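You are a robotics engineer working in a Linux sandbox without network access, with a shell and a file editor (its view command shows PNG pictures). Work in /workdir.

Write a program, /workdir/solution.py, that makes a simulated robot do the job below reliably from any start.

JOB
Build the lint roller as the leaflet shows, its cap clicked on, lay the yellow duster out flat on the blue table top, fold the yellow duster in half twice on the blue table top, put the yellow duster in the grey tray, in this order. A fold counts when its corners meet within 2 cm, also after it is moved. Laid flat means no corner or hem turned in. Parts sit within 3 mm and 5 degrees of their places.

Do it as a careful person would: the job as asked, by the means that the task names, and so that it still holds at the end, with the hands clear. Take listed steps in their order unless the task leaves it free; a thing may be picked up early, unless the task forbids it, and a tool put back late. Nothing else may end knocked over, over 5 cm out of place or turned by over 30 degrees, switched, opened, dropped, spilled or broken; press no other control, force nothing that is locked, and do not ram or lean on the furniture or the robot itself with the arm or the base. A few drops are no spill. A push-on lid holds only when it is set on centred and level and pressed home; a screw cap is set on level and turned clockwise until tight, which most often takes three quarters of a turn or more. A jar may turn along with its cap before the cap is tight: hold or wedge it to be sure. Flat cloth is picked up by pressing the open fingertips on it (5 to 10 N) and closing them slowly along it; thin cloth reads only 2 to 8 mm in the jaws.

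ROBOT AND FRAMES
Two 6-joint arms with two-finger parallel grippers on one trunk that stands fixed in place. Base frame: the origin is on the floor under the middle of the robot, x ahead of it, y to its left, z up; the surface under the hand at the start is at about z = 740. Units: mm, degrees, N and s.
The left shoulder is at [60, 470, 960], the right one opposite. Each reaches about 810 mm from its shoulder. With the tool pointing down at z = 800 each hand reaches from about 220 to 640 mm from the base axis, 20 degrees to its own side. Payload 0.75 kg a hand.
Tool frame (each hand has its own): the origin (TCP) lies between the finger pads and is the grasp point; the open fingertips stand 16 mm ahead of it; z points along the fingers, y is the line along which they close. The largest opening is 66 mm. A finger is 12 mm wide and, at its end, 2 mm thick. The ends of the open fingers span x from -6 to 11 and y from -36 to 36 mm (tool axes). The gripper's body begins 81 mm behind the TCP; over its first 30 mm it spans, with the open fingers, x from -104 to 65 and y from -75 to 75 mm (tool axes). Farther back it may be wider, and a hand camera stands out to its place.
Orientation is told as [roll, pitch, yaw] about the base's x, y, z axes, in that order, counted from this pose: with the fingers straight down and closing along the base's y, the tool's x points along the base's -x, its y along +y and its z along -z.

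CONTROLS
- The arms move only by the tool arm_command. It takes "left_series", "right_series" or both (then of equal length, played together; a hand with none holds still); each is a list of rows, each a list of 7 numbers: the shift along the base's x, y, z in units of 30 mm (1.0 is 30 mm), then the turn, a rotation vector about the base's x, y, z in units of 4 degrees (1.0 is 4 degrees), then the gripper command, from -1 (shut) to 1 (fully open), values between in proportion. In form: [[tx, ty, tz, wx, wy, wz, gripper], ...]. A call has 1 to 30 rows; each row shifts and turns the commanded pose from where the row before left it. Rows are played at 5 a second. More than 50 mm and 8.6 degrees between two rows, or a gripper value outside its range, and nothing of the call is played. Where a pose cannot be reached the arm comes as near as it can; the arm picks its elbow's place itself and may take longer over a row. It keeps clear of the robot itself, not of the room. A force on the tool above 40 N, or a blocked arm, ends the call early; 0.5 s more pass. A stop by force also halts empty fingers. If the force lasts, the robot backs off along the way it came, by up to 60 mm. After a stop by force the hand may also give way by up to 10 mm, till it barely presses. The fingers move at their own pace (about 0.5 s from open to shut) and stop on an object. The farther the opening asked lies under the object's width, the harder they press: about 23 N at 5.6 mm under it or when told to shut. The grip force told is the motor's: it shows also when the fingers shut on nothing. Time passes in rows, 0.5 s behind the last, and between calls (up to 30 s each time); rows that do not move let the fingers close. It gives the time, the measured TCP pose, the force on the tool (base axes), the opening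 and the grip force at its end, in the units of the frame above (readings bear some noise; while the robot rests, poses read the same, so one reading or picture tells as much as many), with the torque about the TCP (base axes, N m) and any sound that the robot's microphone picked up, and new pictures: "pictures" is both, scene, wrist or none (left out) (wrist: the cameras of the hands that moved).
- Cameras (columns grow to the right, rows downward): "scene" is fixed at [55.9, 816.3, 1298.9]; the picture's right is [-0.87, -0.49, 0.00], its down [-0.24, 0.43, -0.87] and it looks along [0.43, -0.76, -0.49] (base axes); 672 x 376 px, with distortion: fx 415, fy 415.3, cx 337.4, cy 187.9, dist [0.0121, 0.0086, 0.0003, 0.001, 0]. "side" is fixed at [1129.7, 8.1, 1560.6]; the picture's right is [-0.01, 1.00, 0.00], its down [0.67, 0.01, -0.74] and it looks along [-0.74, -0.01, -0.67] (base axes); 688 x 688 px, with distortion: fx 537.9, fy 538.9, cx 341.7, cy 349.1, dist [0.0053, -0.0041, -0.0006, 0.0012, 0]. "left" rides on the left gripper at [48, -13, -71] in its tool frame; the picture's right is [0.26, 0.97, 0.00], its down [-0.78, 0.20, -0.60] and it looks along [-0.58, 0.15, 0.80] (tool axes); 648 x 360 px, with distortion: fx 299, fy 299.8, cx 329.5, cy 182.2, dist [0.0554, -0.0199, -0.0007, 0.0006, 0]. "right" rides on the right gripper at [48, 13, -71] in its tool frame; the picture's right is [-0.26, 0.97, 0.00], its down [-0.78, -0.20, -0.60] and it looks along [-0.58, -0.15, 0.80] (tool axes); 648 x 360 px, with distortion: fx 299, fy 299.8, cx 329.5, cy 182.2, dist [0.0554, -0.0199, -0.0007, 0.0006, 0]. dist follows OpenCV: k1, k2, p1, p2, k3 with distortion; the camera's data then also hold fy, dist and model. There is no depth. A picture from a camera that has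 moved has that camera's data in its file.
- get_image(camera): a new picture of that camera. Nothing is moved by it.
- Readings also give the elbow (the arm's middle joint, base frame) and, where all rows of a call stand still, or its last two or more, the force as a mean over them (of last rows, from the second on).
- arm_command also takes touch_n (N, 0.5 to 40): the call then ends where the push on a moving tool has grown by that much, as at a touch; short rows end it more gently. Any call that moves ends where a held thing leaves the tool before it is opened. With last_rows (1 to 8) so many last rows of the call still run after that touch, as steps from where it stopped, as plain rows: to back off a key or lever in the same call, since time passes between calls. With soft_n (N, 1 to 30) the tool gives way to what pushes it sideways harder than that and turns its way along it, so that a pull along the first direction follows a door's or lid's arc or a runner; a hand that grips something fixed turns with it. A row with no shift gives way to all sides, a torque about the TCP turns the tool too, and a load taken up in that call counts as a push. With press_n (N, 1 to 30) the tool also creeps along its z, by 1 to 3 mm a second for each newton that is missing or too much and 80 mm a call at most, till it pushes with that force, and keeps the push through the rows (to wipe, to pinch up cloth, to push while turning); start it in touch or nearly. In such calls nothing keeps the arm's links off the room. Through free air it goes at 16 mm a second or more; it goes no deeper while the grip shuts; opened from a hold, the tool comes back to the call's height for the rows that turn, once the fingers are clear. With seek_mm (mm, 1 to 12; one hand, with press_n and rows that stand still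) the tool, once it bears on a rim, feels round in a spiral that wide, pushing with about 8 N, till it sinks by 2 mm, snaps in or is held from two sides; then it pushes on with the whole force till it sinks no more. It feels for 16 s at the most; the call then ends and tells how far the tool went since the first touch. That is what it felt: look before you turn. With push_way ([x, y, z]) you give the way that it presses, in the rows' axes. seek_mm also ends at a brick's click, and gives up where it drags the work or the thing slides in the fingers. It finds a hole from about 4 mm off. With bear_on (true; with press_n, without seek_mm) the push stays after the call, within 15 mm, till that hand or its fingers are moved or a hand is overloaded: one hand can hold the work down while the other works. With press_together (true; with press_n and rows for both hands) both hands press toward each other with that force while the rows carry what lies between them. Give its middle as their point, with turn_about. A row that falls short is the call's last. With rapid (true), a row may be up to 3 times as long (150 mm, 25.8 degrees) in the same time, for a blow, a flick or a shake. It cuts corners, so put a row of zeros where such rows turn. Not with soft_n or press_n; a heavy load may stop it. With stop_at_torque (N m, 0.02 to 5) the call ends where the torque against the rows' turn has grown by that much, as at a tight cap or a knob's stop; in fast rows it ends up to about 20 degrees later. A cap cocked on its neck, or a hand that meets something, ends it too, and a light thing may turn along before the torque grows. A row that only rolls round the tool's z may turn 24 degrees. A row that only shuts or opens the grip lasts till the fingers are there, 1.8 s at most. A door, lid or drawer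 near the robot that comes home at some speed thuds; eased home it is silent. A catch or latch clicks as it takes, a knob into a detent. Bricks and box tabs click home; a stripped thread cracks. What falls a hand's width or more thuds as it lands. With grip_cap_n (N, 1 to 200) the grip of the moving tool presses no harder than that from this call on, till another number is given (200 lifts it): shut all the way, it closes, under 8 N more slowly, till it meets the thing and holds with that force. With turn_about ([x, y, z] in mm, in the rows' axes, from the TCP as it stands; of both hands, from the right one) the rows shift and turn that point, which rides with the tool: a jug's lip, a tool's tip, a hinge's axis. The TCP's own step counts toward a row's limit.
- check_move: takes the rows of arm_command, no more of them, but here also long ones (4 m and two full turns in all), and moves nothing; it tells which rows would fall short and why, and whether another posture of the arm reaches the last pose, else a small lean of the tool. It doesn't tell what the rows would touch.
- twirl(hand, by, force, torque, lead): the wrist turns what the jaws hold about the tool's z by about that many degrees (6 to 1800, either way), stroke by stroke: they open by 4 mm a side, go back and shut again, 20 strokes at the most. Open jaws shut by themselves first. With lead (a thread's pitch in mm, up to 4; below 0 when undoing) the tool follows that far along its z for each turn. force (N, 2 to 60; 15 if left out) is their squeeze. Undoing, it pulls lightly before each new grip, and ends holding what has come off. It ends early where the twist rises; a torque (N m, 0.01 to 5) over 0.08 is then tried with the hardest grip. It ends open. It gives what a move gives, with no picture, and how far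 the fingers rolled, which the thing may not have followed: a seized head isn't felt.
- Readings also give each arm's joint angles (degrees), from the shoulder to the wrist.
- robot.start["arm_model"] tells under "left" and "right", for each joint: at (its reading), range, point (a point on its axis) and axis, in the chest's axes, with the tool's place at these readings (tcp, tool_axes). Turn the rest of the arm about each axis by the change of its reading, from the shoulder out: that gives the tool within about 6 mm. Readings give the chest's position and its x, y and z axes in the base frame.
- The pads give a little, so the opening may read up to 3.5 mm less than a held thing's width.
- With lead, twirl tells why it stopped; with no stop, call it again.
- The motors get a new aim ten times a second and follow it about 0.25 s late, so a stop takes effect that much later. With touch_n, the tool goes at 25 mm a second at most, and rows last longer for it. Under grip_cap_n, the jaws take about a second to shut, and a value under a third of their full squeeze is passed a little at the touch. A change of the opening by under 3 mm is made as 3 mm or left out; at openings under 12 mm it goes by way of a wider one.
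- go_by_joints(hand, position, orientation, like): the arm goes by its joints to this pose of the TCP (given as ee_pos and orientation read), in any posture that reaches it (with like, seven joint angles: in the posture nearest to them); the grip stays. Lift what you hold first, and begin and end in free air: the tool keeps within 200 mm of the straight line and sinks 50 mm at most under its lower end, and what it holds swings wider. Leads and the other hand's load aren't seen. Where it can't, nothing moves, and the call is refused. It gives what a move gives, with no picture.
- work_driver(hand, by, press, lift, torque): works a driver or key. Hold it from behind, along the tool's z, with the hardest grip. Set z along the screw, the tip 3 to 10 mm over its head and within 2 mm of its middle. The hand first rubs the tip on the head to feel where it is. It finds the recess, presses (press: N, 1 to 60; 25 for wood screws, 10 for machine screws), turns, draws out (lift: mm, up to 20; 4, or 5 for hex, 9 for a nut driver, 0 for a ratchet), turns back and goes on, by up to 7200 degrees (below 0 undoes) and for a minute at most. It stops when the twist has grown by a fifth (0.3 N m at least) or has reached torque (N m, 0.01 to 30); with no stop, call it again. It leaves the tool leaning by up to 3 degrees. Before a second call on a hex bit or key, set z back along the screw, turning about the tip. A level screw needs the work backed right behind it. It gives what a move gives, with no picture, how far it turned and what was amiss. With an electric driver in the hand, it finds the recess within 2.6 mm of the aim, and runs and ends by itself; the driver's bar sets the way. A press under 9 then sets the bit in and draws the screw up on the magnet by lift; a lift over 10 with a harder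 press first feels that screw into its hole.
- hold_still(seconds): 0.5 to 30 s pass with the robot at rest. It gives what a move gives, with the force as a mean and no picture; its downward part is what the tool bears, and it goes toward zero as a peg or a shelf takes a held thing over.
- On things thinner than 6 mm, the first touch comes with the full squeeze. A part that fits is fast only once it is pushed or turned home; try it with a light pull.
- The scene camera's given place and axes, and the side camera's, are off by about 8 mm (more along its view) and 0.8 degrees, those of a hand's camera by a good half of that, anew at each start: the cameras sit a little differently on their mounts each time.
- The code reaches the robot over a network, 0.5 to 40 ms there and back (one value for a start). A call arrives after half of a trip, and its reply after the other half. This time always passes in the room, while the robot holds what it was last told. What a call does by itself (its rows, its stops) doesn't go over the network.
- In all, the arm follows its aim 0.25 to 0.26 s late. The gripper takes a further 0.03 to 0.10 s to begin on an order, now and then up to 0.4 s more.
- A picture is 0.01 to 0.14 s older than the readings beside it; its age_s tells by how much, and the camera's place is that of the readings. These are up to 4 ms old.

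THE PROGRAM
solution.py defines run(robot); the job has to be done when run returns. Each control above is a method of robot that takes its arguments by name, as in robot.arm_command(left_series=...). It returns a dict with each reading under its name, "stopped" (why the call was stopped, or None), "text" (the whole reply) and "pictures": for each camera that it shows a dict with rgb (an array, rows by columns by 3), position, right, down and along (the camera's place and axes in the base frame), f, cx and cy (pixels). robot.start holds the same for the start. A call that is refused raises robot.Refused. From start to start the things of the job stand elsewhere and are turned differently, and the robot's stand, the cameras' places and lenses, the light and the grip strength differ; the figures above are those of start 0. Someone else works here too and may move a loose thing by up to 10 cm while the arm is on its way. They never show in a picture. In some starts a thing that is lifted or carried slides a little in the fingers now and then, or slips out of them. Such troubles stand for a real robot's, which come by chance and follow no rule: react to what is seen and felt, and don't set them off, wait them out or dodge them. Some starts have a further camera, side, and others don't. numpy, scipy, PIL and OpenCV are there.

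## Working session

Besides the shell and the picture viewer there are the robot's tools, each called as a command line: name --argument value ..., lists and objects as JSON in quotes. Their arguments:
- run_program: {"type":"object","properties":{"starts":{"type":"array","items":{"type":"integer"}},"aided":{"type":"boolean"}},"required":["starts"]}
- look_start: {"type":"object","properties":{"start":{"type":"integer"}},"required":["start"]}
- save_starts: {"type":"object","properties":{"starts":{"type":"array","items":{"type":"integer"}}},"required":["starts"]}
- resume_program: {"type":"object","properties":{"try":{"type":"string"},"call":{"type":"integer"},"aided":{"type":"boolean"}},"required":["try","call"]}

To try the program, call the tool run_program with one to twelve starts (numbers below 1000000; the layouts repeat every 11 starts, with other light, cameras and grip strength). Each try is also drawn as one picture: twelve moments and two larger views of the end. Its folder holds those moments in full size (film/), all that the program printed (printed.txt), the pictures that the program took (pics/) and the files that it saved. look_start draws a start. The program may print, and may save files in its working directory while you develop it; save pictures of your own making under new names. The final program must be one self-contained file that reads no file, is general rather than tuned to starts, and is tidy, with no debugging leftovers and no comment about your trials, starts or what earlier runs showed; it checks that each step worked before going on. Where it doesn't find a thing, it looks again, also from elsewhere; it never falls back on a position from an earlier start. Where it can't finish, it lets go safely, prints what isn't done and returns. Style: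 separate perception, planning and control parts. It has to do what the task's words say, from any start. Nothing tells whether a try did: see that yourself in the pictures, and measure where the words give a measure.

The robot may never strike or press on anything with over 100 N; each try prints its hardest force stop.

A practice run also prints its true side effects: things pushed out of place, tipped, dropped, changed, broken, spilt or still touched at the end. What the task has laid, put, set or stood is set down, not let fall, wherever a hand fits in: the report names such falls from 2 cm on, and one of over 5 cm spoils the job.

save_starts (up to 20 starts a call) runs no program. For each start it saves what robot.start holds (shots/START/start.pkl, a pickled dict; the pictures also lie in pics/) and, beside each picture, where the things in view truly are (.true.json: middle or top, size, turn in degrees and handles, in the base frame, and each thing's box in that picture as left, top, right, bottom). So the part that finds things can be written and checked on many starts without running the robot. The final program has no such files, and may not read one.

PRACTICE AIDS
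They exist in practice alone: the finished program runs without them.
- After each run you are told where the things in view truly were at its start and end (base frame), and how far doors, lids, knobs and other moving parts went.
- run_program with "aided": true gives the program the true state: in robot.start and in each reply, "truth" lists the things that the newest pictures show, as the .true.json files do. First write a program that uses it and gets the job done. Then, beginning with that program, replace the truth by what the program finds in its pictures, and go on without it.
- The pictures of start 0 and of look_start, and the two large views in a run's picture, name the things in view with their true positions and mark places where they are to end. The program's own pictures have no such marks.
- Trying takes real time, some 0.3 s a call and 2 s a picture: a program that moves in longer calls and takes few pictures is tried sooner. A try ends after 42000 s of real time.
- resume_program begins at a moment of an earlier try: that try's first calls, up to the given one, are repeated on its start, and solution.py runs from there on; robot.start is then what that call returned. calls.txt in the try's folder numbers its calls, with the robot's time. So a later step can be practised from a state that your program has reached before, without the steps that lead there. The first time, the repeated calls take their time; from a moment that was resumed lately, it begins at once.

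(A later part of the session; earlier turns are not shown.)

```bash
cd /workdir; cat src/e_planning.py
```

```text
# ======================================================================================
# Planning: room to move, routes and grasps
# ======================================================================================

def box_points(*spans, pitch=9.0):
    """Points on the faces of a box."""
    axes = [np.linspace(a, b, int(np.ceil((b - a) / pitch)) + 1) for a, b in spans]
    points = np.stack(np.meshgrid(*axes), -1).reshape(-1, 3)
    return points[np.any((points == points.min(0)) | (points == points.max(0)), 1)]


GRIPPER_POINTS = np.vstack([box_points(*spans) for spans in GRIPPER_BOXES])


def finger_points(opening):
    rings = [np.stack([block, (block + block[[2, 3, 0, 1, 6, 7, 4, 5]]) / 2]) for block in finger_blocks(opening)]
    return np.vstack([np.linspace(ring[:, :4], ring[:, 4:], 6).reshape(-1, 3) for ring in rings])


def housing_points(arm):
    """The gripper without its fingers, in the tool frame."""
    return np.vstack([GRIPPER_POINTS, box_points((43, 66), (-11, 11), (-95, -73)) + [0, 13 * arm.side, 0]])


def body_points(body):
    return body.pose.to_world([at_height(radius * toward(angle), z)
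                               for radius, bottom, top, _ in SHAPES[body.name].prisms
                               for z in np.linspace(bottom, top, int((top - bottom) / 10) + 2)
                               for angle in range(0, 360, 20)])


def distance_to(body, points):
    local = body.pose.to_local(points)
    from_axis, distances = norm(local[:, :2]), []
    for radius, bottom, top, _ in SHAPES[body.name].prisms:
        gaps = np.column_stack([from_axis - radius, np.maximum(bottom - local[:, 2], local[:, 2] - top)])
        distances.append(norm(np.maximum(gaps, 0)) + np.minimum(gaps.max(1), 0))
    return np.min(distances, 0)


class Scene:
    """What is known to stand on the table, and where the arms are."""

    def __init__(self):
        self.bodies = {}
        self.leaflet = self.tray = self.front = None
        self.arms = {}

    def blocks(self):
        """The corners of convex blocks round the standing parts and the leaflet."""
        blocks = [body_points(body) for body in self.bodies.values()]
        if self.leaflet is not None:
            depth, width, height = LEAFLET_SIZE
            blocks.append(self.leaflet.to_world(np.vstack([
                np.linspace([x, -width / 2, z], [x, width / 2, z], 12) for x, z in ((0, 0), (depth, 0), (depth, height))])))
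        return blocks

    def distance(self, points, skip=()):
        """How far each point is from the nearest obstacle other than the table."""
        x, _, z = points.T
        distances = [np.maximum.reduce([x - 177, z - 835, 780 - z])]
        distances += [distance_to(body, points) for name, body in self.bodies.items() if name not in skip]
        if self.leaflet is not None:
            x, y, z = self.leaflet.to_local(points).T
            cos, sin = toward(LEAFLET_LEAN)
            distances.append(np.maximum.reduce([z * sin - x * cos, x - LEAFLET_SIZE[0],
                                                np.abs(y) - LEAFLET_SIZE[1] / 2, z - LEAFLET_SIZE[2]]))
        if self.tray is not None and "tray" not in skip:
            x, y, z = self.tray.to_local(points).T
            distances.append(np.maximum(np.maximum(np.abs(x), np.abs(y)) - TRAY_SIZE / 2, z))
        return np.min(distances, 0)

    def in_tray(self, points, margin):
        """Whether all points lie within the tray's outline, and by a margin."""
        local = self.tray.to_local([at_height(point, TRAY_RIM) for point in points])
        return np.abs(local).max() < TRAY_SIZE / 2 - margin

    def room(self, arm, pose, points, skip=()):
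        """The least room around the arm at a pose; points are the hand's, in the tool frame."""
        elbow, wrist, _ = arm.links(arm.joints(pose))
        points, forearm = pose.to_world(points), np.linspace(elbow, wrist, 12)
        rooms = [self.distance(points, skip).min(), points[:, 2].min() - TABLE_Z + 20,
                 self.distance(forearm, skip).min() - 40]
        for hand, capsules in self.arms.items():
            for a, b, radius in capsules if hand != arm.hand else ():
                rooms += [distance_to_segment(points[::4], a, b).min() - radius,
                          distance_to_segment(forearm, a, b).min() - radius - 45]
        return min(rooms)


def hand_points(arm, opening, held=None):
    """Points all over the hand and the body that it holds, in the tool frame."""
    return np.vstack([housing_points(arm), finger_points(opening)] + ([body_points(held)] if held else []))


def straight(start, goal, pace=38.0, turn=6.2):
    """The poses along the straight way to a goal, one for each row."""
    step = start.step_to(goal)
    count = int(np.ceil(max(norm(step[:3]) / pace, norm(step[3:]) / turn, 1e-3)))
    return [between(start, goal, share) for share in np.arange(1, count + 1) / count]


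def by_joints(arm, start, goal, pace=40.0):
    """The poses along an even turn of all joints to a goal, one for each row."""
    first, last = arm.joints(start), arm.joints(goal)
    fine = [arm.pose(q) for q in np.linspace(first, last, 9)]
    steps = np.array([a.step_to(b) for a, b in zip(fine, fine[1:])])
    count = int(np.ceil(8 * max(norm(steps[:, :3]).max() / pace, norm(steps[:, 3:]).max() / 6.2, 1e-3)))
    return [arm.pose(q) for q in np.linspace(first, last, count + 1)[1:]]


def raised(arm, pose, z):
    """A pose straight above the given one, at the height z or as near to it as the arm gets."""
    for height in np.arange(z, pose.p[2], -15.0):
        higher = Pose(at_height(pose.p, height), pose.R)
        if arm.leeway(higher) > min(6, arm.leeway(pose)):
            return higher
    return pose


def plan_route(scene, arm, start, goal, points, pace=40.0):
    """The lowest way between two poses that keeps clear of things, or else the clearest one."""
    wanted = min(30, *(scene.room(arm, pose, points) - 3 for pose in (start, goal)))
    best = -np.inf, None
    for z in (0, 860, 920, 980, 1030, 1080, 1130):
        first, last = raised(arm, start, z), raised(arm, goal, z)
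        middle = by_joints(arm, first, last, pace)
        path = (straight(start, first, pace) if first is not start else []) + middle
        path += straight(last, goal, pace) if last is not goal else []
        checked = [start] + path
        checked += [between(a, b, 0.5) for a, b in zip(checked, path)]
        room = min(scene.room(arm, pose, points) for pose in checked)
        room = min(room - wanted, *(scene.room(arm, pose, points) - 25 for pose in middle[2:-2]), np.inf)
        if room >= 0:
            return path
        best = max(best, (room, path), key=lambda pair: pair[0])
    return best[1]


# How a part is held: the tool's point that its axis runs through, that point's height on the
# part, the part's width there, the most that the fingers may press, and the leans to choose from.
Hold = namedtuple("Hold", "point height width squeeze leans")
HOLDS = {
    "ring": Hold((4, 0, 11), 7.5, 32.0, 200, (36, 42, 48)),
    "drum": Hold((2, 0, 4), 36.0, 35.5, 200, (30, 36, 44, 24)),
    "roll": Hold((2, 0, 4), 36.0, 47.0, 6, (33, 38, 45)),
    "cap": Hold((4, 0, 11), 12.0, 21.0, 200, (28, 36, 44, 20)),
    "cover": Hold((2, 0, 6), 40.0, 54.4, 12, (38, 44, 50)),
}
# The heights on the stand at which a part's foot clears everything, meets its guide and is seated,
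# what guides it, and the tilt at which a sleeve is hooked over that guide.
Seat = namedtuple("Seat", "clear entry home guide tilt")
SEATS = {
    "ring": Seat(213.4, 213.4, 101.2, "handle", 0),
    "drum": Seat(213.4, 213.4, 113.2, "handle", 0),
    "roll": Seat(213.4, 201.2, 101.2, "drum", 12),
    "cap": Seat(213.4, 213.4, 201.8, "handle", 0),
    "cover": Seat(220.0, 204.5, 101.2, "roll", 0),
}
BACK_OFF = 75.0
HOVER = 25.0


def holding(body, azimuth, lean):
    """The tool's pose that holds an upright part."""
    hold, axes = HOLDS[body.name], tool_axes(azimuth, lean)
    return Pose(body.pose.p + hold.height * UP - axes @ hold.point, axes)


def carrying(held, place, azimuth):
    """The tool's pose that brings a held body to a place, with the fingers toward the azimuth."""
    axes = TOOL_DOWN @ turn_between(held.pose.R[:, 2], -UP)
    axes = turn_between(UP, place.R[:, 2]) @ rot([0, 0, azimuth + 90 - heading(axes[:, 1])]) @ axes
    return Pose(place.p - axes @ held.pose.p, axes)


def backed_off(pose, by=BACK_OFF):
    return pose.shifted(-by * pose.R[:, 2])


def on_stand(scene, height):
    return scene.bodies["stand"].pose.nudged([0, 0, height, 0, 0, 0])


def rate(scene, arm, poses, touched):
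    """How well a row of poses suits the open hand, apart from the things it works on; below zero it doesn't."""
    leeway = min(arm.leeway(pose) for pose in poses)
    if leeway < 0:
        return leeway - 100
    points = hand_points(arm, OPEN)
    room = min(scene.room(arm, pose, points, touched) for pose in poses) - 4
    if room < 0:
        return room
    return 18 + min(room, 16) + 0.3 * min(leeway, 15) - 0.1 * abs(arm.joints(poses[0])[5])


def plan_placing(scene, arm, held):
    """The rating of the best azimuth at which to lower a held part onto the stand, and that azimuth."""
    seat, options = SEATS[held.name], []
    built = ("stand", *PARTS[:PARTS.index(held.name)])
    for azimuth in range(-70, 31, 10):
        first, last = (carrying(held, on_stand(scene, height), azimuth) for height in (seat.clear + HOVER, seat.home))
        rating = rate(scene, arm, [last, backed_off(last), between(first, last, 0.5), first], built)
        options.append((rating - 0.1 * abs(azimuth + 15) * (rating > 0), azimuth))
    return max(options)


def plan_watching(scene, arm, azimuth):
    """A pose from which the other hand's camera sees across a hand that works at the stand toward the azimuth."""
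    options, points = [], hand_points(arm, OPEN)
    for across, distance, lean in product(azimuth + np.arange(60, 121, 10), range(170, 330, 30), (45, 35)):
        place = scene.bodies["stand"].pose.p[:2] - distance * toward(across)
        pose = Pose(at_height(place, 980 + 0.02 * distance * (45 - lean)), tool_axes(across, lean))
        lack = min(arm.leeway(pose) - 4, 0) + min(scene.room(arm, pose, points) - 30, 0)
        options.append((10 * lack - abs(across - azimuth - 90) - 0.3 * distance, pose))
    return max(options, key=lambda option: option[0])[1]


def plan_grasp(scene, arm, body):
    """The rating of the best pose in which to take a standing part to the stand, and that pose."""
    options, leans = [], HOLDS[body.name].leans
    for lean in leans:
        placing, _ = plan_placing(scene, arm, Body(body.name, holding(body, 0, lean).inverse() @ body.pose))
        for azimuth in np.arange(-136, 137, 8) + arm.outward(body.pose.p):
            grasp = holding(body, azimuth, lean)
            poses = [grasp, backed_off(grasp, BACK_OFF / 2), backed_off(grasp), grasp.shifted(70 * UP),
                     grasp.shifted(140 * UP)]
            rating = rate(scene, arm, poses, [body.name]) + 5 * min(placing, 0)
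            options.append((rating - 0.3 * abs(lean - leans[0]) * (rating > 0), grasp))
    return max(options, key=lambda option: option[0])


# ======================================================================================
# Planning: looking at, pinching and leading the duster
# ======================================================================================

# The fingers hide most of a hand camera's picture; its clear band lies this far ahead of the tool's z.
BAND = 17
PINCH_OPENING = 44.0
LEANS = (0, 6, -6, 12, -12, 18, -18, 24, -24, 28, 32, 36, 40, 45)
SIDES = {"left": 1, "right": -1}


def plan_gaze(scene, arm, target, distance, azimuth):
    """A pose whose camera has a point of the table in its clear band, from as straight above as it can."""
    options, points = [], hand_points(arm, OPEN)
    for slant, turn in product(range(0, 61, 5), (0, -25, 25, -50, 50)):
        axes = tool_axes(azimuth + turn, slant - BAND)
        camera = at_height(target, TABLE_Z) - distance * tool_axes(azimuth + turn, slant)[:, 2]
        options.append((slant + 0.6 * abs(turn), Pose(camera - axes @ arm.mount.p, axes)))
    for _, pose in sorted(options, key=lambda option: option[0]):
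        if arm.at_ease(pose) and arm.leeway(pose) > 3 and scene.room(arm, pose, points) > 25:
            return pose
    return None


def suits(scene, arm, pose):
    """Whether the hand can come down to a pose on the table with its fingers open for a pinch."""
    skip = ["tray"] if scene.in_tray([pose.to_world(TIPS)], 50) else []
    poses = pose, pose.shifted(40 * UP)
    return (all(arm.at_ease(pose) and arm.leeway(pose) > 3 for pose in poses)
            and all(scene.room(arm, pose, hand_points(arm, PINCH_OPENING), skip) > 6 for pose in poses))


def plan_stance(scene, arm, place, azimuth, leans=LEANS):
    """The tool's pose with the first of the leans at which both fingertips can stand at a place, or None."""
    poses = (tips_at(at_height(place, TABLE_Z), tool_axes(azimuth, lean)) for lean in leans)
    return next((pose for pose in poses if suits(scene, arm, pose)), None)


def lean_of(pose):
    return np.degrees(np.arccos(np.clip(-pose.R[2, 2], -1, 1)))


def plan_pinch(scene, arm, silhouette, tip, azimuths):
    """The tool's pose that pinches the cloth as near to a tip of it as there is room for, or None.

    Both fingertips are to stand on the cloth; where it is narrow, they may stand astride of it.
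    """
    offsets = np.moveaxis(np.mgrid[-70:71:2.0, -70:71:2.0], 0, -1).reshape(-1, 2)
    costs = []
    for azimuth in azimuths:
        feet = np.array([x * toward(azimuth) + y * (PINCH_OPENING / 2 + 1) * toward(azimuth + 90)
                         for y in (0, -1, 1) for x in (-4, 4)])
        depths = silhouette.inside(tip + offsets[:, None] + feet)
        margin, astride = depths.min(1), np.where(depths[:, :2].min(1) > 5, 50, np.inf)
        costs.append(norm(offsets) + np.where(margin < 2, astride, 4 * np.maximum(6 - margin, 0)))
    turns = np.abs(np.subtract.outer(azimuths, azimuths))
    costs = np.array(costs) + 0.03 * np.abs(azimuths - np.mean(azimuths))[:, None]
    best_cost, best = np.inf, None
    for _ in range(150):
        turn, spot = np.unravel_index(costs.argmin(), costs.shape)
        if costs[turn, spot] >= best_cost:
            break
        pose = plan_stance(scene, arm, tip + offsets[spot], azimuths[turn])
        if pose is not None and costs[turn, spot] + 0.25 * lean_of(pose) < best_cost:
            best_cost, best = costs[turn, spot] + 0.25 * lean_of(pose), pose
        costs[np.ix_(turns[turn] < 15, norm(offsets - offsets[spot]) < 5)] = np.inf
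    return best


def within_reach(arm, point, axes):
    """The tool's pose with its tips at a point, tipped outward from the axes no more than the reach asks."""
    side = at_height(toward(arm.outward(point) - 90), 0)
    low, high = 0.0, 85 - lean_of(Pose(point, axes))
    if arm.at_ease(tips_at(point, axes)):
        return tips_at(point, axes)
    for _ in range(9):
        tilt = (low + high) / 2
        low, high = (low, tilt) if arm.at_ease(tips_at(point, rot(tilt * side) @ axes)) else (tilt, high)
    return tips_at(point, rot(high * side) @ axes)


def given_room(scene, arm, stop, way):
    """A stop of the shut fingers, moved along a way by as little as keeps the hand clear of the things on the table."""
    scene, points = copy(scene), hand_points(arm, 4)
    scene.arms = {}
    return max((stop.shifted(by * way) for by in range(0, 61, 10)),
               key=lambda moved: min(scene.room(arm, within_reach(arm, *moved), points), 18) - 0.05 * norm(moved.p - stop.p))


def plan_lead(arms, starts, stops, pace):
    """Paths on which the hands' tips go in step from stop to stop; a stop is a pose of the tips."""
    fine = {hand: [starts[hand]] for hand in stops}
    lasts = {hand: Pose(starts[hand].to_world(TIPS), starts[hand].R) for hand in stops}
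    for goals in zip(*stops.values()):
        goals = dict(zip(stops, goals))
        count = max(len(straight(lasts[hand], goals[hand], 4, 1)) for hand in stops)
        for hand, share in product(stops, np.arange(1, count + 1) / count):
            fine[hand].append(within_reach(arms[hand], *between(lasts[hand], goals[hand], share)))
        lasts = goals
    steps = np.array([[a.step_to(b) for a, b in zip(path, path[1:])] for path in fine.values()])
    rows = np.r_[0, np.cumsum(np.maximum(norm(steps[..., :3]) / pace, norm(steps[..., 3:]) / 5.5).max(0))]
    picked = np.interp(np.linspace(0, rows[-1], int(rows[-1]) + 2)[1:], rows, np.arange(len(rows)))
    return {hand: [between(path[int(k)], path[int(np.ceil(k))], k % 1) for k in picked] for hand, path in fine.items()}


# The free square of the table: the x of its near side and the y of its middle.
Ground = namedtuple("Ground", "near middle")


def plan_ground(scene):
    """The square beside the tray that leaves the most room to the tray and to the other things."""
    near, first = max(scene.front + 20, 226), scene.tray.p[1] + (TRAY_SIZE + CLOTH_SIZE) / 2
    square = box_points((near, near + CLOTH_SIZE), (-CLOTH_SIZE / 2, CLOTH_SIZE / 2), (CLOTH_Z, CLOTH_Z))

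    def crowding(gap):
        others = scene.distance(square + [0, first + gap, 0], ["tray"]).min()
        return (40 - gap) ** 2 + (40 - np.clip(others, 0, 40)) ** 2

    return Ground(near, first + min(range(12, 39, 2), key=crowding))


class Line(namedtuple("Line", "centre angle span")):
    """A level line between the hands: its middle, its heading from the right hand to the left, and its length."""

    def end(self, hand):
        return self.centre + SIDES[hand] * self.span / 2 * toward(self.angle)

    def shifted(self, by):
        return self._replace(centre=self.centre + by)

    def inward(self, hand):
        return self.angle + 90 * (1 + SIDES[hand])

    def azimuth(self, hand):
        """On a long line the hands face each other; on a short one they stand back to back."""
        return self.inward(hand) + 180 * (self.span < CLOTH_SIZE / 2)

    def lean(self, hand):
        """The lean at which a hand keeps clear of the other."""
        return 0 if self.span > CLOTH_SIZE / 2 else {"left": -10, "right": -8}[hand]

    def stops(self, way, steps):
        """For both hands, a stop for each step: a shift along the way and a height over the table."""
        return {hand: [Pose(at_height(self.end(hand) + shift * way, TABLE_Z + height),
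                            tool_axes(self.azimuth(hand), self.lean(hand))) for shift, height in steps] for hand in HANDS}


def leans_apart(span):
    """The leans that keep two hands apart that face each other over a span."""
    return [lean for lean in LEANS if toward(lean) @ [115, -112] < span / 2 - 32] or LEANS[-1:]


def line_through(ends):
    left, right = (ends[hand][:2] for hand in HANDS)
    return Line((left + right) / 2, heading(left - right), norm(left - right))


# The thickness of the cloth under a pressing fingertip.
LAYER = 0.95
# The duster is carried by a flap along an edge: its width for one layer, for two and for four.
FLAPS = {1: 28.0, 2: 35.0, 4: 32.0}
EDGE_OPENINGS = {1: 44.0, 2: 48.0, 4: 46.0}
# How far from the corners the hands take an edge of the open duster and the end of the strip, whose fold is on the right.
MARGINS = {1: {"left": 13, "right": 18}, 2: {"left": 30, "right": 24}}
# The least x of an edge that a hand can take; a nearer one is first drawn ahead from so far within the duster.
NEAREST_EDGE = 278.0
DRAW_DEPTH = 120.0
# The x to which the hands draw the duster's near edge before they carry it over.
DRAW_BACK = 185.0
# The outer layer falls behind in the second fold, so the first leaves it this much ahead at the end that is carried.
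STAGGER = 6.0
# A flap is stroked flat at this height over the table, with the fingers this far open.
SWEEP_HEIGHT = 11.0
SWEEP_OPENING = 26.0


def ease_of(scene, arms, stops, apart=True):
    """How well both hands get through their stops: the least of their room and leeway, and their arms' distance."""
    worst = np.inf
    for places in zip(*stops.values()):
        poses = {hand: within_reach(arms[hand], *place) for hand, place in zip(stops, places)}
        scene.arms = {hand: arms[hand].capsules(pose) for hand, pose in poses.items() if apart}
        for (hand, pose), place in zip(poses.items(), places):
            arm, tipped = arms[hand], norm(rotvec(pose.R @ place.R.T))
            worst = min(worst, scene.room(arm, pose, hand_points(arm, 10)[::3]) - 8, 2 * arm.leeway(pose) - 6, 60 - tipped)
    return worst


def step_tilt(layers, inward, opening):
    """The turn that lets the inner fingertip stand on some layers of cloth while the outer one is on the table."""
    return rot(np.degrees(np.arcsin(LAYER * layers / max(opening, 10 + 2 * layers))) * at_height(toward(heading(inward) - 90), 0))


def edge_stance(edge, inward, layers, azimuth, lean):
    """The tool's pose with one fingertip a flap's width within an edge of the duster and the other on the table outside."""
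    return tips_at(at_height(edge + (FLAPS[layers] - EDGE_OPENINGS[layers] / 2) * inward, TABLE_Z),
                   step_tilt(layers / 2, inward, EDGE_OPENINGS[layers]) @ tool_axes(azimuth, lean))


def scooping(start, inward, layers):
    """The poses on which the outer fingertip slides along the table, as the fingers shut evenly, up to the inner one."""
    first = EDGE_OPENINGS[layers]
    axes = step_tilt(layers, inward, first).T @ start.R
    return [tips_at(start.to_world(TIPS) + at_height((first - opening) * 0.58 * inward, 0), step_tilt(layers, inward, opening) @ axes)
            for opening in np.linspace(first, 0, int(first / 2.3))[1:]]


def end_of(corners, way):
    """The two corners of a rectangle that lie farthest along a way, by the hand on whose side they lie."""
    return dict(zip(HANDS, sorted(corners[np.argsort(corners @ way)[2:]], key=lambda corner: -corner[1])))


def grip_line(ends, margins):
    """The line between the points at which the hands take an edge with given ends."""
    along = toward(line_through(ends).angle)
    return line_through({hand: ends[hand] - side * margins[hand] * along for hand, side in SIDES.items()})


def plan_edge_grip(scene, arm, edge, inward, layers, azimuth, lean=0):
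    """The pose, as near as can be to a given lean, in which a hand can take a point of the duster's edge; or None."""
    scene = copy(scene)
    scene.arms = {}
    poses = (edge_stance(edge, inward, layers, azimuth, lean + more) for more in LEANS)
    return next((pose for pose in poses if suits(scene, arm, pose)), None)


def too_near_by(line):
    return max(NEAREST_EDGE - min(line.end(hand)[0] for hand in HANDS), 0)


def landing_line(ends, overhangs, span, gain):
    """Where to set down a carried edge so that its corners come to lie on the ends of the far edge."""
    way = toward(line_through(ends).angle - 90)
    line = line_through({hand: ends[hand] - (overhangs[hand][0] + gain) * way for hand in HANDS})
    # Where the right end is a fold, only the corners on the left have to meet.
    spare = line.span - span - overhangs["left"][1] - overhangs["right"][1]
    inset = overhangs["left"][1] + (spare + STAGGER if span > CLOTH_SIZE / 2 else 0)
    return Line(line.end("left") - (inset + span / 2) * toward(line.angle), line.angle, span)


def can_fold_strip(scene, arms, centre, way):
    """Whether a strip that lies along a way, give or take a little, can be taken at its near end and carried over."""
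    scene, across = copy(scene), toward(heading(way) + 90)
    scene.arms = {}
    for miss in product((-7, 7), repeat=2):
        ends = {hand: centre + miss - CLOTH_SIZE / 2 * way + side * CLOTH_SIZE / 4 * across for hand, side in SIDES.items()}
        line = grip_line(ends, MARGINS[2])
        line = line.shifted(too_near_by(line) * way)
        if not all(suits(scene, arms[hand], edge_stance(line.end(hand), way, 2, line.azimuth(hand), 0)) for hand in HANDS):
            return False
    back = (DRAW_BACK - line.centre[0]) / way[0]
    return ease_of(scene, arms, line.stops(way, [(back, 135), (back + 230, 20)]), False) > 0


def pinwheel(start, goal, grips):
    """The stops on which two fingertips turn the strip from one line to another, each at a corner that leads."""
    lines = [Line(*(a + share * (b - a) for a, b in zip(start, goal))) for share in np.linspace(0, 1, 10)]
    return {hand: [Pose(at_height(line.centre + side * (grips[0] * toward(line.angle) + grips[1] * toward(line.angle + 90)),
                                  TABLE_Z + 3), tool_axes(line.angle - 180, 0)) for line in lines]
            for hand, side in SIDES.items()}


def plan_turn(scene, arms, strip):
    """Where to turn the strip so that it can be folded again, and the hands' stops on the way there; or None."""
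    scene, options = copy(scene), []
    for angle, x, y in product(range(168, 193, 6), range(390, 470, 10), range(-115, -10, 10)):
        goal = Line(np.array([x, y]), angle, CLOTH_SIZE)
        cloth = goal.centre + np.array([CLOTH_SIZE / 2 * (a * toward(angle) + b * toward(angle + 90))
                                        for a in (-1, 0, 1) for b in np.linspace(-0.5, 0.5, 7)])
        gap = min(scene.distance(np.insert(cloth, 2, CLOTH_Z, 1)).min(), cloth[:, 0].min() - scene.front + 30)
        options.append((max(20 - gap, 0) ** 2 + norm(goal.centre - [415, -55]) + 2 * abs(angle - 180), goal))
    best = -np.inf, None
    for _, goal in sorted(options, key=lambda option: option[0])[:20]:
        if can_fold_strip(scene, arms, goal.centre, toward(goal.angle + 180)):
            for grips in ((115, 65), (100, 60)):
                stops = pinwheel(strip, goal, grips)
                best = max(best, (ease_of(scene, arms, stops), (goal.centre, stops)), key=lambda pair: pair[0])
                LAST[0]=max(best[0],-999) #D
                if best[0] > 0:
                    return best[1]
    return best[1]
```

```bash
cd /workdir; cat src/d_cloth.py src/f_control.py; cat dev/cl.py dev/x_all.py dev/x_f1.py dev/p.sh lay.sh mk.sh
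```

```text
# ======================================================================================
# Perception: the duster
# ======================================================================================

CLOTH_SIZE = 350.0
CLOTH_Z = TABLE_Z + 1.5
CLOTH_AREA = (150, -660), (790, 440)
# Red lines divide the duster into six strips each way.
LINE_SPACING = CLOTH_SIZE / 6


class Silhouette:
    """Where the views show the duster over the table; what any of them shows bare is left out."""

    def __init__(self, views, low, high, pitch, z=CLOTH_Z):
        grid = level_grid(low, high, z, pitch)
        self.low, self.pitch = grid[0, 0, :2], pitch
        cloth, bare = np.zeros((2, *grid.shape[:2]), np.float32)
        for view in views:
            pixels, yellow = view.project(grid), view.colours["yellow"]
            cloth = np.maximum(cloth, view.sample(yellow * view.free, pixels))
            bare = np.maximum(bare, view.sample((1 - yellow) * view.free * np.maximum(
                view.colours["table"], view.colours["lit"]), pixels))
        mask = cv2.morphologyEx(((cloth > 0.5) & (bare < 0.5)).astype(np.uint8), cv2.MORPH_OPEN, np.ones((2, 2)))
        contours = cv2.findContours(mask, cv2.RETR_EXTERNAL, cv2.CHAIN_APPROX_NONE)[0]
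        contour = max(contours, key=cv2.contourArea, default=np.zeros((1, 1, 2), np.int32))
        self.mask = cv2.drawContours(np.zeros_like(mask), [contour], 0, 1, -1)
        self.depth = pitch * (cv2.distanceTransform(self.mask, cv2.DIST_L2, 5) - 0.5)
        self.area = pitch ** 2 * cv2.contourArea(contour)
        columns, rows = contour[:, 0].T
        self.rim = grid[rows, columns, :2]
        # Where the rim has no bare table next to it, the duster may go on out of sight.
        size = 2 * int(np.ceil(5 / pitch)) + 1
        self.sure = cv2.dilate(bare, np.ones((size, size), np.uint8))[rows, columns] > 0.5
        self.views,self.grid=views,grid #D

    def inside(self, points):
        """How far the points lie within the rim."""
        cells = ((points - self.low) / self.pitch).astype(np.float32).reshape(len(points), -1, 2)
        return cv2.remap(self.depth, cells[..., 1], cells[..., 0], cv2.INTER_LINEAR).reshape(points.shape[:-1])

    def centre(self):
        return self.low + self.pitch * np.argwhere(self.mask).mean(0)

    def tip(self, way):
        """The point of the rim that lies farthest along a direction."""
        return self.rim[(self.rim @ way).argmax()]

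    def corners(self):
        """The corners, counterclockwise, of the four straight lines that fit the rim best."""
        corners = cv2.boxPoints(cv2.minAreaRect(self.rim.astype(np.float32))).astype(float)
        corners = corners[np.argsort([heading(corner - corners.mean(0)) for corner in corners])]
        for reach in (25, 10, 5):
            lines = []
            for a, b in zip(corners, np.roll(corners, -1, 0)):
                share = (self.rim - a) @ (b - a) / norm(b - a) ** 2
                points = self.rim[self.sure & (distance_to_segment(self.rim, a, b) < reach) & (np.abs(share - 0.5) < 0.46)]
                points = points if len(points) > 10 else np.array([a, b])
                dx, dy, x, y = cv2.fitLine(points.astype(np.float32), cv2.DIST_HUBER, 1.0, 0.01, 0.01).ravel()
                lines.append([dy, -dx, dx * y - dy * x])
            meets = np.cross(np.roll(lines, 1, 0), lines)
            if np.abs(meets[:, 2]).min() < 0.5:
                break
            corners = meets[:, :2] / meets[:, 2:]
        return corners


def sides_of(corners):
    return norm(np.roll(corners, -1, 0) - corners)


def rim_faults(silhouette, corners):
    """How far the worst corner is cut off, and how far the rim strays from the sides between the corners."""
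    rim = silhouette.rim[silhouette.sure]
    stray = np.min([distance_to_segment(rim, a, b) for a, b in zip(corners, np.roll(corners, -1, 0))], 0)
    return max(norm(rim - corner).min() for corner in corners), np.percentile(stray, 99)


def side_along(corners, direction):
    """The side of a rectangle, as a vector, that points most nearly in a direction."""
    return max(np.roll(corners, -1, 0) - corners, key=lambda side: unit(side) @ direction)


def cloth_pixels(view, place, azimuth, alongs, acrosses, z):
    """The pixels of a grid on the cloth round a place: rows along the azimuth, columns across it."""
    points = place + alongs[:, None, None] * toward(azimuth) + acrosses[:, None] * toward(azimuth + 90)
    return view.project(np.insert(points, 2, z, 2))


def find_edge(view, place, azimuth, z):
    """How far from a place, along the azimuth, the duster begins; None if that doesn't show."""
    alongs = np.arange(-45, 20, 0.5)
    pixels = cloth_pixels(view, place, azimuth, alongs, np.arange(-12.0, 13), z)
    steps = view.sample((2 * view.colours["yellow"] - 1) * view.free, pixels).mean(1)
    edge = np.cumsum(steps).argmin()
    return alongs[edge] if steps[:edge].sum() < -5 and steps[edge:].sum() > 10 else None


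def find_corner(view, guess, ways, z=CLOTH_Z + 2):
    """The duster's corner near a guessed place, from which its sides run two given ways; None if it doesn't show."""
    edges = [find_edge(view, guess + 12 * a + 16 * b, heading(a), z) for a, b in (ways, ways[::-1])]
    return None if None in edges else guess + sum((12 + edge) * way for edge, way in zip(edges, ways))


def find_line(view, place, way, alongs, z=CLOTH_Z):
    """At which of some distances from a place a red line crosses a given way on the duster; None if none shows."""
    redness = np.log((view.smooth[..., 0] + 8) / (view.smooth[..., 1] + 8))
    pixels = [np.hstack([cloth_pixels(view, place, heading(way), alongs + side + more, np.arange(-24.0, 25, 1 + more // 50), z)
                         for more in (0, LINE_SPACING)]) for side in (0, -5, 5)]
    here, *beside = (view.sample(redness, p) for p in pixels)
    weight = np.min([view.sample(view.colours["yellow"] * view.free, p) for p in pixels], 0)
    ridge = (here - 0.25 * np.min(beside, 0) - 0.75 * np.max(beside, 0)) * weight
    strength = np.convolve(ridge.sum(1) / np.maximum(weight.sum(1), 10), np.ones(5) / 5, "same")
    LAST[0]=round(strength.max(),3) #D
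    return alongs[strength.argmax()] if strength.max() > 0.02 else None


# ======================================================================================
# Control
# ======================================================================================

class Rig:
    """Moves the hands to true poses and takes their pictures.

    Every move starts from where the tool is read to be, so the joints' lag never adds up.
    """

    # How far the command of each joint must turn back before friction lets the joint follow.
    DEAD_BAND = np.array([0.6, 0.9, 0.9, 0.1, 0.1, 0.1])

    def __init__(self, robot):
        self.robot, self.reply = robot, robot.start
        self.arms = {hand: Arm(hand) for hand in HANDS}
        self.openings = {hand: OPEN if self.width(hand) > 60 else SHUT for hand in HANDS}
        self.ways = {hand: np.zeros(6) for hand in HANDS}
        self.held = dict.fromkeys(HANDS)
        self.heard = []
        self.scene = Scene()

    def pose(self, hand):
        return self.arms[hand].corrected(*self.arms[hand].reading(self.reply))

    def tips(self, hand):
        return self.pose(hand).to_world(TIPS)

    def width(self, hand):
        return self.reply[hand + "_grip_width"]

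    def force(self, hand):
        return np.array(self.reply.get(hand + "_mean force", self.reply[hand + "_force"]))

    def torque(self, hand):
        return np.array(self.reply[hand + "_ft_torque"])

    def _rows(self, hand, path, count, opening, gradually):
        arm = self.arms[hand]
        angles = [arm.joints(pose) - arm.offsets for pose in [self.pose(hand)] + list(path)]
        told, first_ways, turning = [arm.pose(angles[0])], self.ways[hand], angles[0]
        for q in angles[1:]:
            moved = np.abs(q - turning) > 0.04
            self.ways[hand] = np.where(moved, np.sign(q - turning), self.ways[hand])
            turning = np.where(moved, q, turning)
            told.append(arm.pose(q + (self.ways[hand] - first_ways) * self.DEAD_BAND / 2))
        told += told[-1:] * (count - len(path))
        last = self.openings[hand] = self.openings[hand] if opening is None else opening
        first = self.width(hand) if gradually else last
        return np.array([np.r_[(b.p - a.p) / 30, rotvec(b.R @ a.R.T) / 4, width / 33 - 1]
                         for a, b, width in zip(told, told[1:], np.linspace(first, last, count))])

    def play(self, paths, rest=1, opening=None, gradually=False, **options):
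        """Lead the hands along their paths, one pose a row. Returns why it was stopped, if it was.

        The fingers go to the opening at once, or gradually over all the rows.
        """
        count = max(map(len, paths.values())) + rest
        rows = {hand: self._rows(hand, path, count, opening, gradually) for hand, path in paths.items()}
        # Rows that are longer than the robot takes are split.
        parts = 1 + int(max(max(norm(r[:, :3]).max() / 1.62, norm(r[:, 3:6]).max() / 2.1) for r in rows.values()))
        rows = {hand: np.repeat(r / np.r_[[parts] * 6, 1], parts, 0).tolist() for hand, r in rows.items()}
        for first in range(0, count * parts, 30):
            series = {hand + "_series": r[first:first + 30] for hand, r in rows.items()}
            self.reply = self.robot.arm_command(**series, **options)
            self.heard.append(str(self.reply.get("heard", "")))
            if self.reply["stopped"]:
                break
        self.scene.arms = {hand: arm.capsules(self.pose(hand)) for hand, arm in self.arms.items()}
        return self.reply["stopped"]

    def move_all(self, goals, pace=40.0, **options):
        return self.play({hand: straight(self.pose(hand), goal, pace) for hand, goal in goals.items()}, **options)

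    def move(self, hand, goal, pace=40.0, **options):
        return self.move_all({hand: goal}, pace, **options)

    def shift(self, hand, by, **options):
        return self.move(hand, self.pose(hand).shifted(by), **options)

    def grip(self, hands, opening, rest=2, **options):
        return self.play(dict.fromkeys(hands, []), rest, opening, **options)

    def travel(self, hand, goal, **options):
        """Go to a pose that may be far off, clear of the things on the table. Returns why it was stopped, if it was."""
        arm, held = self.arms[hand], self.held[hand]
        points = hand_points(arm, self.width(hand), held)
        for _ in range(3):
            path = plan_route(self.scene, arm, self.pose(hand), goal, points, 28.0 if held else 38.0)
            stopped = self.play({hand: path}, **options)
            if stopped or norm(self.pose(hand).p - goal.p) < 35:
                break
            note('travel short',hand,self.pose(hand).p,goal.p) #D
        return stopped

    def lead(self, stops, pace=25.0, **options):
        """Lead the tips of one or both hands in step through their stops."""
        paths = plan_lead(self.arms, {hand: self.pose(hand) for hand in stops}, stops, pace)
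        r=self.play(paths, **options) #D
        for h in stops: #D
            if norm(self.tips(h)-stops[h][-1].p)>22: note('SHORT',h,self.tips(h),stops[h][-1].p) #D
        return r #D
        return self.play(paths, **options)

    def settle(self, hand, goal, within=1.0, tries=8):
        """Take up the joints' friction until the tool is at the goal."""
        for _ in range(tries):
            step = self.pose(hand).step_to(goal)
            if norm(step[:3]) < within and norm(step[3:]) < within:
                return
            self.move(hand, goal, rest=0)

    def look(self, hand, **options):
        """A picture of the hand's camera, once the arm is at rest."""
        self.play({hand: []}, pictures="wrist", **options)
        return View(self.arms[hand], self.reply["pictures"][hand], self.reply)


def duster(rig,cam='side',tag=''):
    rig.robot.get_image(camera='side' if 'side' in rig.robot.start['pictures'] else 'scene'); t=SPY[0].truth.get('duster')
    if t is None: note(tag); return np.zeros((4,3))
    note(tag,[[int(x) for x in c] for c in t['own_corners']],'open',t['lies_open'],'top',t['top_z'],{k:v for k,v in t.items() if k not in('name','centre','corners','top_z','own_corners','lies_open')} or '')
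    return np.array(t['own_corners'])
def START(): return int(os.getcwd().split('start')[-1])
def show(sil,tag,marks=(),corners=True):
    im=np.zeros((*sil.mask.shape,3),np.float32); w=np.zeros(sil.mask.shape,np.float32)
    for v in sil.views:
        px=v.project(sil.grid); ray=unit(sil.grid-v.camera.p); k=v.sample(v.free.astype(np.float32),px)*ray[...,2]**2
        better=k>w; im[better]=v.sample(v.smooth,px)[better]; w=np.maximum(w,k)
    s=2 if sil.pitch>=1 else 1
    im=cv2.resize((255*(im/255)**0.8).astype(np.uint8),None,fx=s,fy=s,interpolation=cv2.INTER_CUBIC); f=lambda p:tuple(int(round(u)) for u in ((np.asarray(p)[:2]-sil.low)/sil.pitch+.5)[::-1]*s)
    for p,k in zip(sil.rim[::3],sil.sure[::3]): im[f(p)[::-1][0]%im.shape[0],f(p)[::-1][1]%im.shape[1]]=(0,0,255) if k else (255,0,255)
    for p in marks: cv2.circle(im,f(p),3,(255,0,0),-1)
    if corners and 'duster' in SPY[0].truth:
        for p in SPY[0].truth['duster']['own_corners']: cv2.circle(im,f(p),5,(0,255,0),1)
    if sil.pitch>1.5 and sil.area>0:
        c=f(sil.centre()); im=cv2.getRectSubPix(im,(520,520),c)
    cv2.imwrite(f'sil_{SPY[0].n:03d}_{tag}.png',im[::-1,::-1,::-1])
def RUN(): return int(os.getcwd().split('/')[-1].split('_')[0])
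def own(rig):
    rig.robot.get_image(camera='side'); return np.array(SPY[0].truth['duster']['own_corners'])[:,:2]
LIMIT=4200
def budget():
    if time.time()-SPY[0].t0>LIMIT: raise Failure('dev time limit')
def gaps(rig,tag):
    c=duster(rig,tag=tag); note('GAPS',np.sort(norm(c[:,None,:2]-c[None,:,:2])[np.triu_indices(4,1)]).round(),'rel',(c-c.mean(0)).round().astype(int).tolist()); return c
def main(rig,spy):
    try:
        for done in do_job(rig): note('DONE',done)
    except Failure: traceback.print_exc(limit=-2,file=sys.stdout)
    clear_hands(rig)
def main(rig,spy):
    V=dict(ck='036_start58/ck_flat',n=2); V.update(VARIANT)
    restore(rig,f'/workdir/runs/{V["ck"]}.pkl'); s=Spreading(rig)
    tips=s.near_tips(s.look(80,210))
    for _ in range(V['n']):
        s.take_hem(tips); s.lay_free_hem(s.hang_up()); tips=s.near_tips(s.look(80,210))
        s.lay_flat(tips); cloth=s.look(40,175,310); note('=FLAT',s.is_flat(cloth)); tips=s.near_tips(cloth)
    checkpoint(rig,'flat'); fold(rig,cloth.centre(),1); gaps(rig,'=FOLD1')
#!/bin/sh
# picture + filtered log of last run
cd /workdir; python3 dev/mix.py "$1" "$2" | grep -E "${3:-.}" | sed -E 's/  +/ /g' | cut -c1-${4:-200}
#!/bin/sh
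cd /workdir; (echo "VARIANT=$1"; cat ${2:-dev/x_lay.py}) > dev/_v.py; ./mk.sh dev/_v.py
#!/bin/sh
cd /workdir && cat dev/cl.py "$1" > dev/_x.py && python3 build.py dev/_x.py && python3 -c "compile(open('/workdir/solution.py').read(),'s','exec')" && echo built
```

View /workdir/view/m.png

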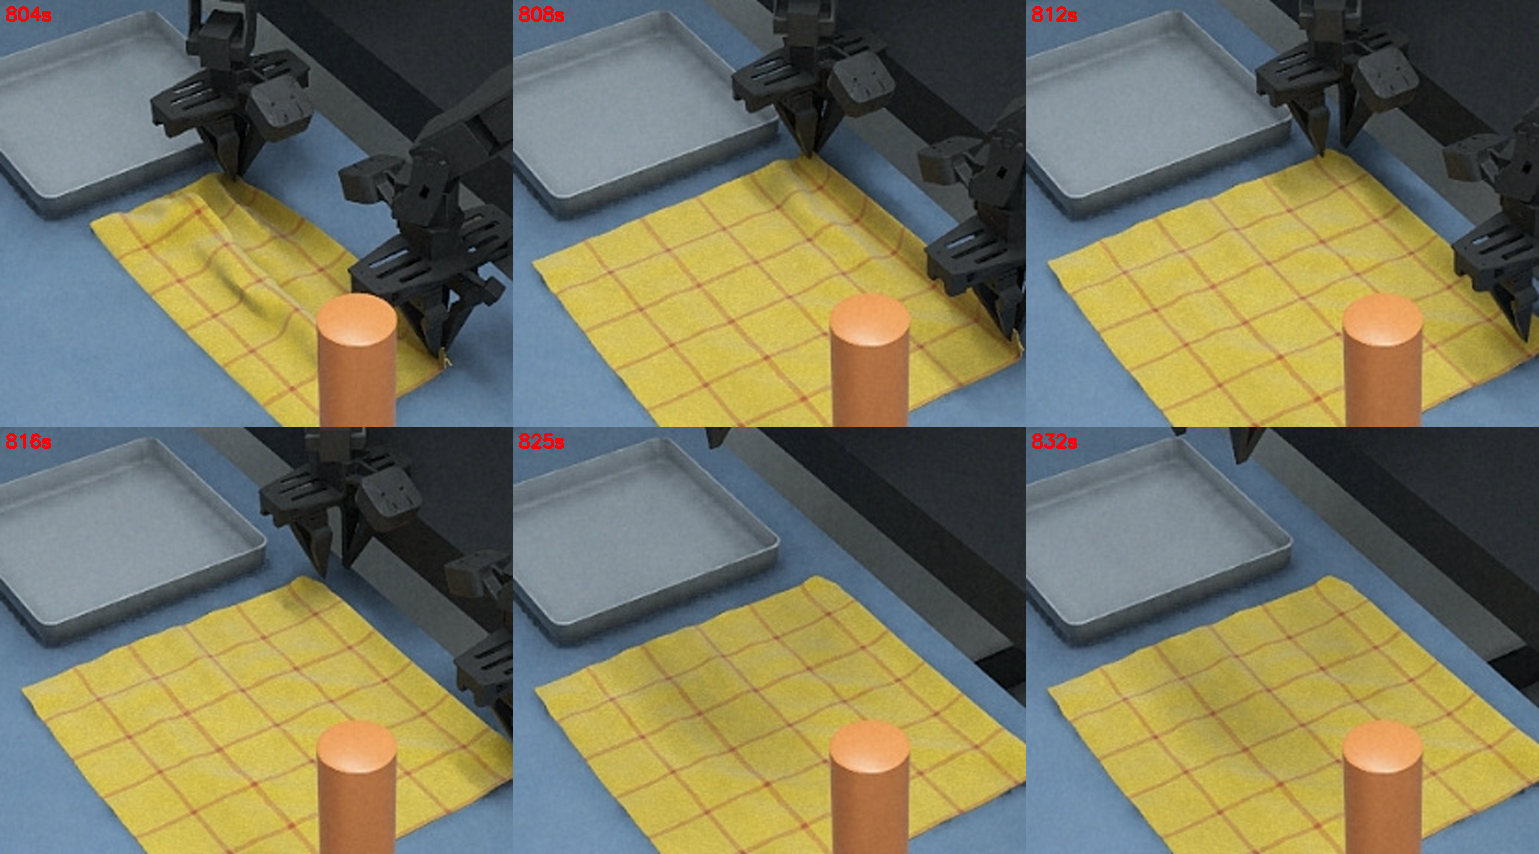

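```bash
cd /workdir; ls runs | tr '\n' ' '; echo; for d in runs/036_* runs/03[0-5]_*; do n=$(grep -c 'FLAT?' $d/printed.txt); [ $n -gt 0 ] && echo "== $d" && grep -E 'FLAT\?|away' $d/printed.txt | sed -E 's/ +/ /g' | cut -c1-170; done | head -120
```

```text
002_start0 003_start0 003_start4 003_start7 004_start0 005_start0 006_start4 007_start0 007_start1 007_start2 007_start3 008_start0 009_start0 010_start0 011_start0 012_start0 012_start2 012_start5 013_start0 014_start0 015_start0 016_start20 016_start21 016_start22 016_start23 016_start24 016_start25 016_start26 016_start27 016_start28 016_start29 016_start30 016_start31 017_start32 017_start33 017_start34 017_start35 017_start36 017_start37 017_start38 017_start39 018_start0 018_start3 018_start5 018_start8 019_start0 019_start3 019_start5 019_start8 020_start0 020_start3 020_start5 021_start5 022_start5 023_start40 023_start41 023_start42 023_start43 023_start44 023_start45 023_start46 023_start47 023_start48 023_start49 023_start50 023_start51 024_start41 025_start41 026_start41 027_start41 028_start41 029_start41 030_start41 031_start41 032_start41 033_start41 034_start41 035_start41 036_start52 036_start53 036_start54 036_start55 036_start56 036_start57 036_start58 036_start59 036_start60 036_start61 036_start62 036_start63 037_start58 038_start58 039_start58 040_start58 041_start58 042_start58 043_start58 044_start58 045_start58 046_start58 047_start58 048_start58 049_start58 050_start58 051_start58 052_start58 053_start58 054_start58 055_start58 056_start58 057_start58 058_start58 059_start58 060_start58 061_start58 062_start58 063_start58 064_start58 065_start58 066_start58 067_start58 068_start58 069_start58 070_start58 071_start58 072_start58 073_start58 074_start58 075_start58 076_start58 077_start58 078_start58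 079_start58 080_start58 081_start58 082_start58 083_start58 084_start58 085_start58 086_start58 087_start58 088_start58 089_start58 090_start58 091_start58 092_start58 093_start58 094_start58 095_start58 096_start58 097_start58 098_start58 099_start58 100_start58 101_start58 102_start58 103_start58 104_start58 
```

```bash
cd /workdir; sed -n '/^class Spreading/,$p' src_bak_095/i_duster.py | sed -n '55,140p'; for d in runs/10[0-4]_* runs/09[5-9]_*; do echo "== $d"; grep -E 'FLAT|away|hem' $d/printed.txt | sed -E 's/ +/ /g' | cut -c1-170; done
```

```text
                            stop(x, y - 270, 830, 45)]})
        duster(rig,tag='drawn') #D
        check_hold(rig, ["right"])
        strip = look_over(rig, "left", [(x, y + 160), (x, y + 20)], -80)
        hold = rig.tips("right")[:2]
        tail = strip.rim[norm(strip.rim - hold).argmax()]
        take_tip(rig, "left", tail, unit(tail - hold))

    def take_tail(self, span):
        """Draw the duster out toward the robot and give its tail to the right hand."""
        slack = np.clip(span - 60, 220, 280)
        self.both((350, 375, span), (320, 290, span), (195, 135, span), (90, 60, slack), (34, 18, slack))
        duster(self.rig,tag='toward') #D
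        release(self.rig, ["right"])
        take_tip(self.rig, "right", self.look(170, 310).tip(toward(-10)), toward(-10))
        self.by_hem = False

    def lay_free_hem(self, span):
        """Lay the lower part of the duster out on the near side, and let go of it."""
        self.both((-5, 355, span), (10, 335, span), (110, 295, span), (190, 262, span), (290, 165, span),
                  (280, 100, 250), (260, 22, 250))
        duster(self.rig,tag='away') #D
        release(self.rig, HANDS)
        park(self.rig, ["left"])

    def take_hem(self, cloth):
        """Take the duster's two near corners."""
        tips = {hand: cloth.tip(toward(180 - 45 * side)) for hand, side in SIDES.items()}
        line = line_through(tips)
        note('hem',*tips.values(),round(line.span)) #D
        if line.span < 200:
            raise Setback("the duster's hem doesn't lie open")
        for hand in HANDS[::-1]:
            take_tip(self.rig, hand, tips[hand], toward(line.angle + 90 - 45 * SIDES[hand]),
                     line.inward(hand) + (np.arange(-30, 31, 10) if line.span < 300 else np.zeros(1)))
        self.by_hem = True

    def lay_flat(self, span):
        """Lay the duster out toward the robot, and smooth the pleats out of the corners that were held."""
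        rig = self.rig
        self.both((400, 345, span), (392, 322, span), (340, 285, span), (215, 140, span), (120, 58, span), (56, 14, span))
        duster(rig,tag='laid') #D
        rig.grip(HANDS, SHUT, 8, **PRESS)
        rig.move_all({hand: rig.pose(hand).shifted([-PINCH_OPENING / 2 - 2, 0, 0]) for hand in HANDS}, 2.5,
                     rest=0, opening=PINCH_OPENING + 4, gradually=True, **PRESS)
        rig.move_all({hand: rig.pose(hand).shifted(80 * UP) for hand in HANDS}, 10)
        park(rig, ["left"])

    def is_flat(self, cloth):
        corners = cloth.corners()
        cut, stray = rim_faults(cloth, corners)
        duster(self.rig,tag=f'FLAT? sides {sides_of(corners)} cut {cut:.1f} stray {stray:.1f} area {cloth.area/350**2:.3f}') #D
        return np.abs(sides_of(corners) - CLOTH_SIZE - 3).max() < 13 and cut < 12 and stray < 9

    def run(self):
        """Returns the middle of the flat duster."""
        self.take_heap()
        self.draw_out()
        self.take_tail(self.hang_up())
        fresh = False
        for _ in range(9):
            span = self.hang_up()
            budget() #D
            if span > 355:
                self.take_tail(span)
                fresh = False
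            elif fresh and span > 312 and max(map(self.rig.width, HANDS)) < ONE_LAYER + 0.6:
                self.lay_flat(span)
                cloth = self.look(40, 175, 310)
                if self.is_flat(cloth):
                    return cloth.centre()
                self.take_hem(cloth)
                fresh = False
            else:
                self.lay_free_hem(span)
                self.take_hem(self.look(80, 210))
                fresh = True
        raise Setback("the duster doesn't come to lie flat")
== runs/100_start58
== runs/101_start58
== runs/102_start58
== runs/103_start58
== runs/104_start58
== runs/095_start58
== runs/096_start58
== runs/097_start58
== runs/098_start58
== runs/099_start58
```

```bash
cd /workdir; ls runs/036_start52; for d in runs/036_*; do f=$(find $d -name printed.txt); echo "== $d"; grep -E 'FLAT\?|away|hem|taut|Setback|Failure|anew' $f | sed -E 's/ +/ /g; s/open [0-9.]+ top.*//' | cut -c1-150; done | head -230
```

```text
calls.txt
ck_cap.pkl
ck_cover.pkl
ck_drum.pkl
ck_flat.pkl
ck_fold1.pkl
ck_fold2.pkl
ck_lifted1.pkl
ck_lifted2.pkl
ck_relaid.pkl
ck_ring.pkl
ck_roll.pkl
ck_survey.pkl
film
film.png
log.pkl
out.txt
pics
printed.txt
sil_1017_over.png
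sil_1024_over.png
sil_1059_over.png
sil_1138_over.png
sil_1159_over.png
sil_1190_over.png
sil_1209_over.png
sil_1229_over.png
sil_1254_over.png
sil_364_over.png
sil_368_near.png
sil_385_over.png
sil_389_near.png
sil_429_over.png
sil_433_near.png
sil_461_over.png
sil_465_near.png
sil_479_near.png
sil_513_over.png
sil_518_near.png
sil_530_near.png
sil_562_over.png
sil_566_near.png
sil_579_near.png
sil_612_over.png
sil_619_over.png
sil_700_over.png
sil_715_over.png
sil_719_near.png
sil_736_over.png
sil_740_near.png
sil_779_over.png
sil_783_near.png
sil_814_over.png
sil_818_near.png
sil_831_near.png
sil_867_over.png
sil_871_near.png
sil_885_near.png
sil_918_over.png
sil_923_near.png
sil_935_near.png
sil_967_over.png
sil_971_near.png
sil_983_near.png
solution.py
== runs/036_start52
== runs/036_start53
== runs/036_start54
== runs/036_start55
== runs/036_start56
== runs/036_start57
== runs/036_start58
== runs/036_start59
== runs/036_start60
== runs/036_start61
== runs/036_start62
== runs/036_start63
```

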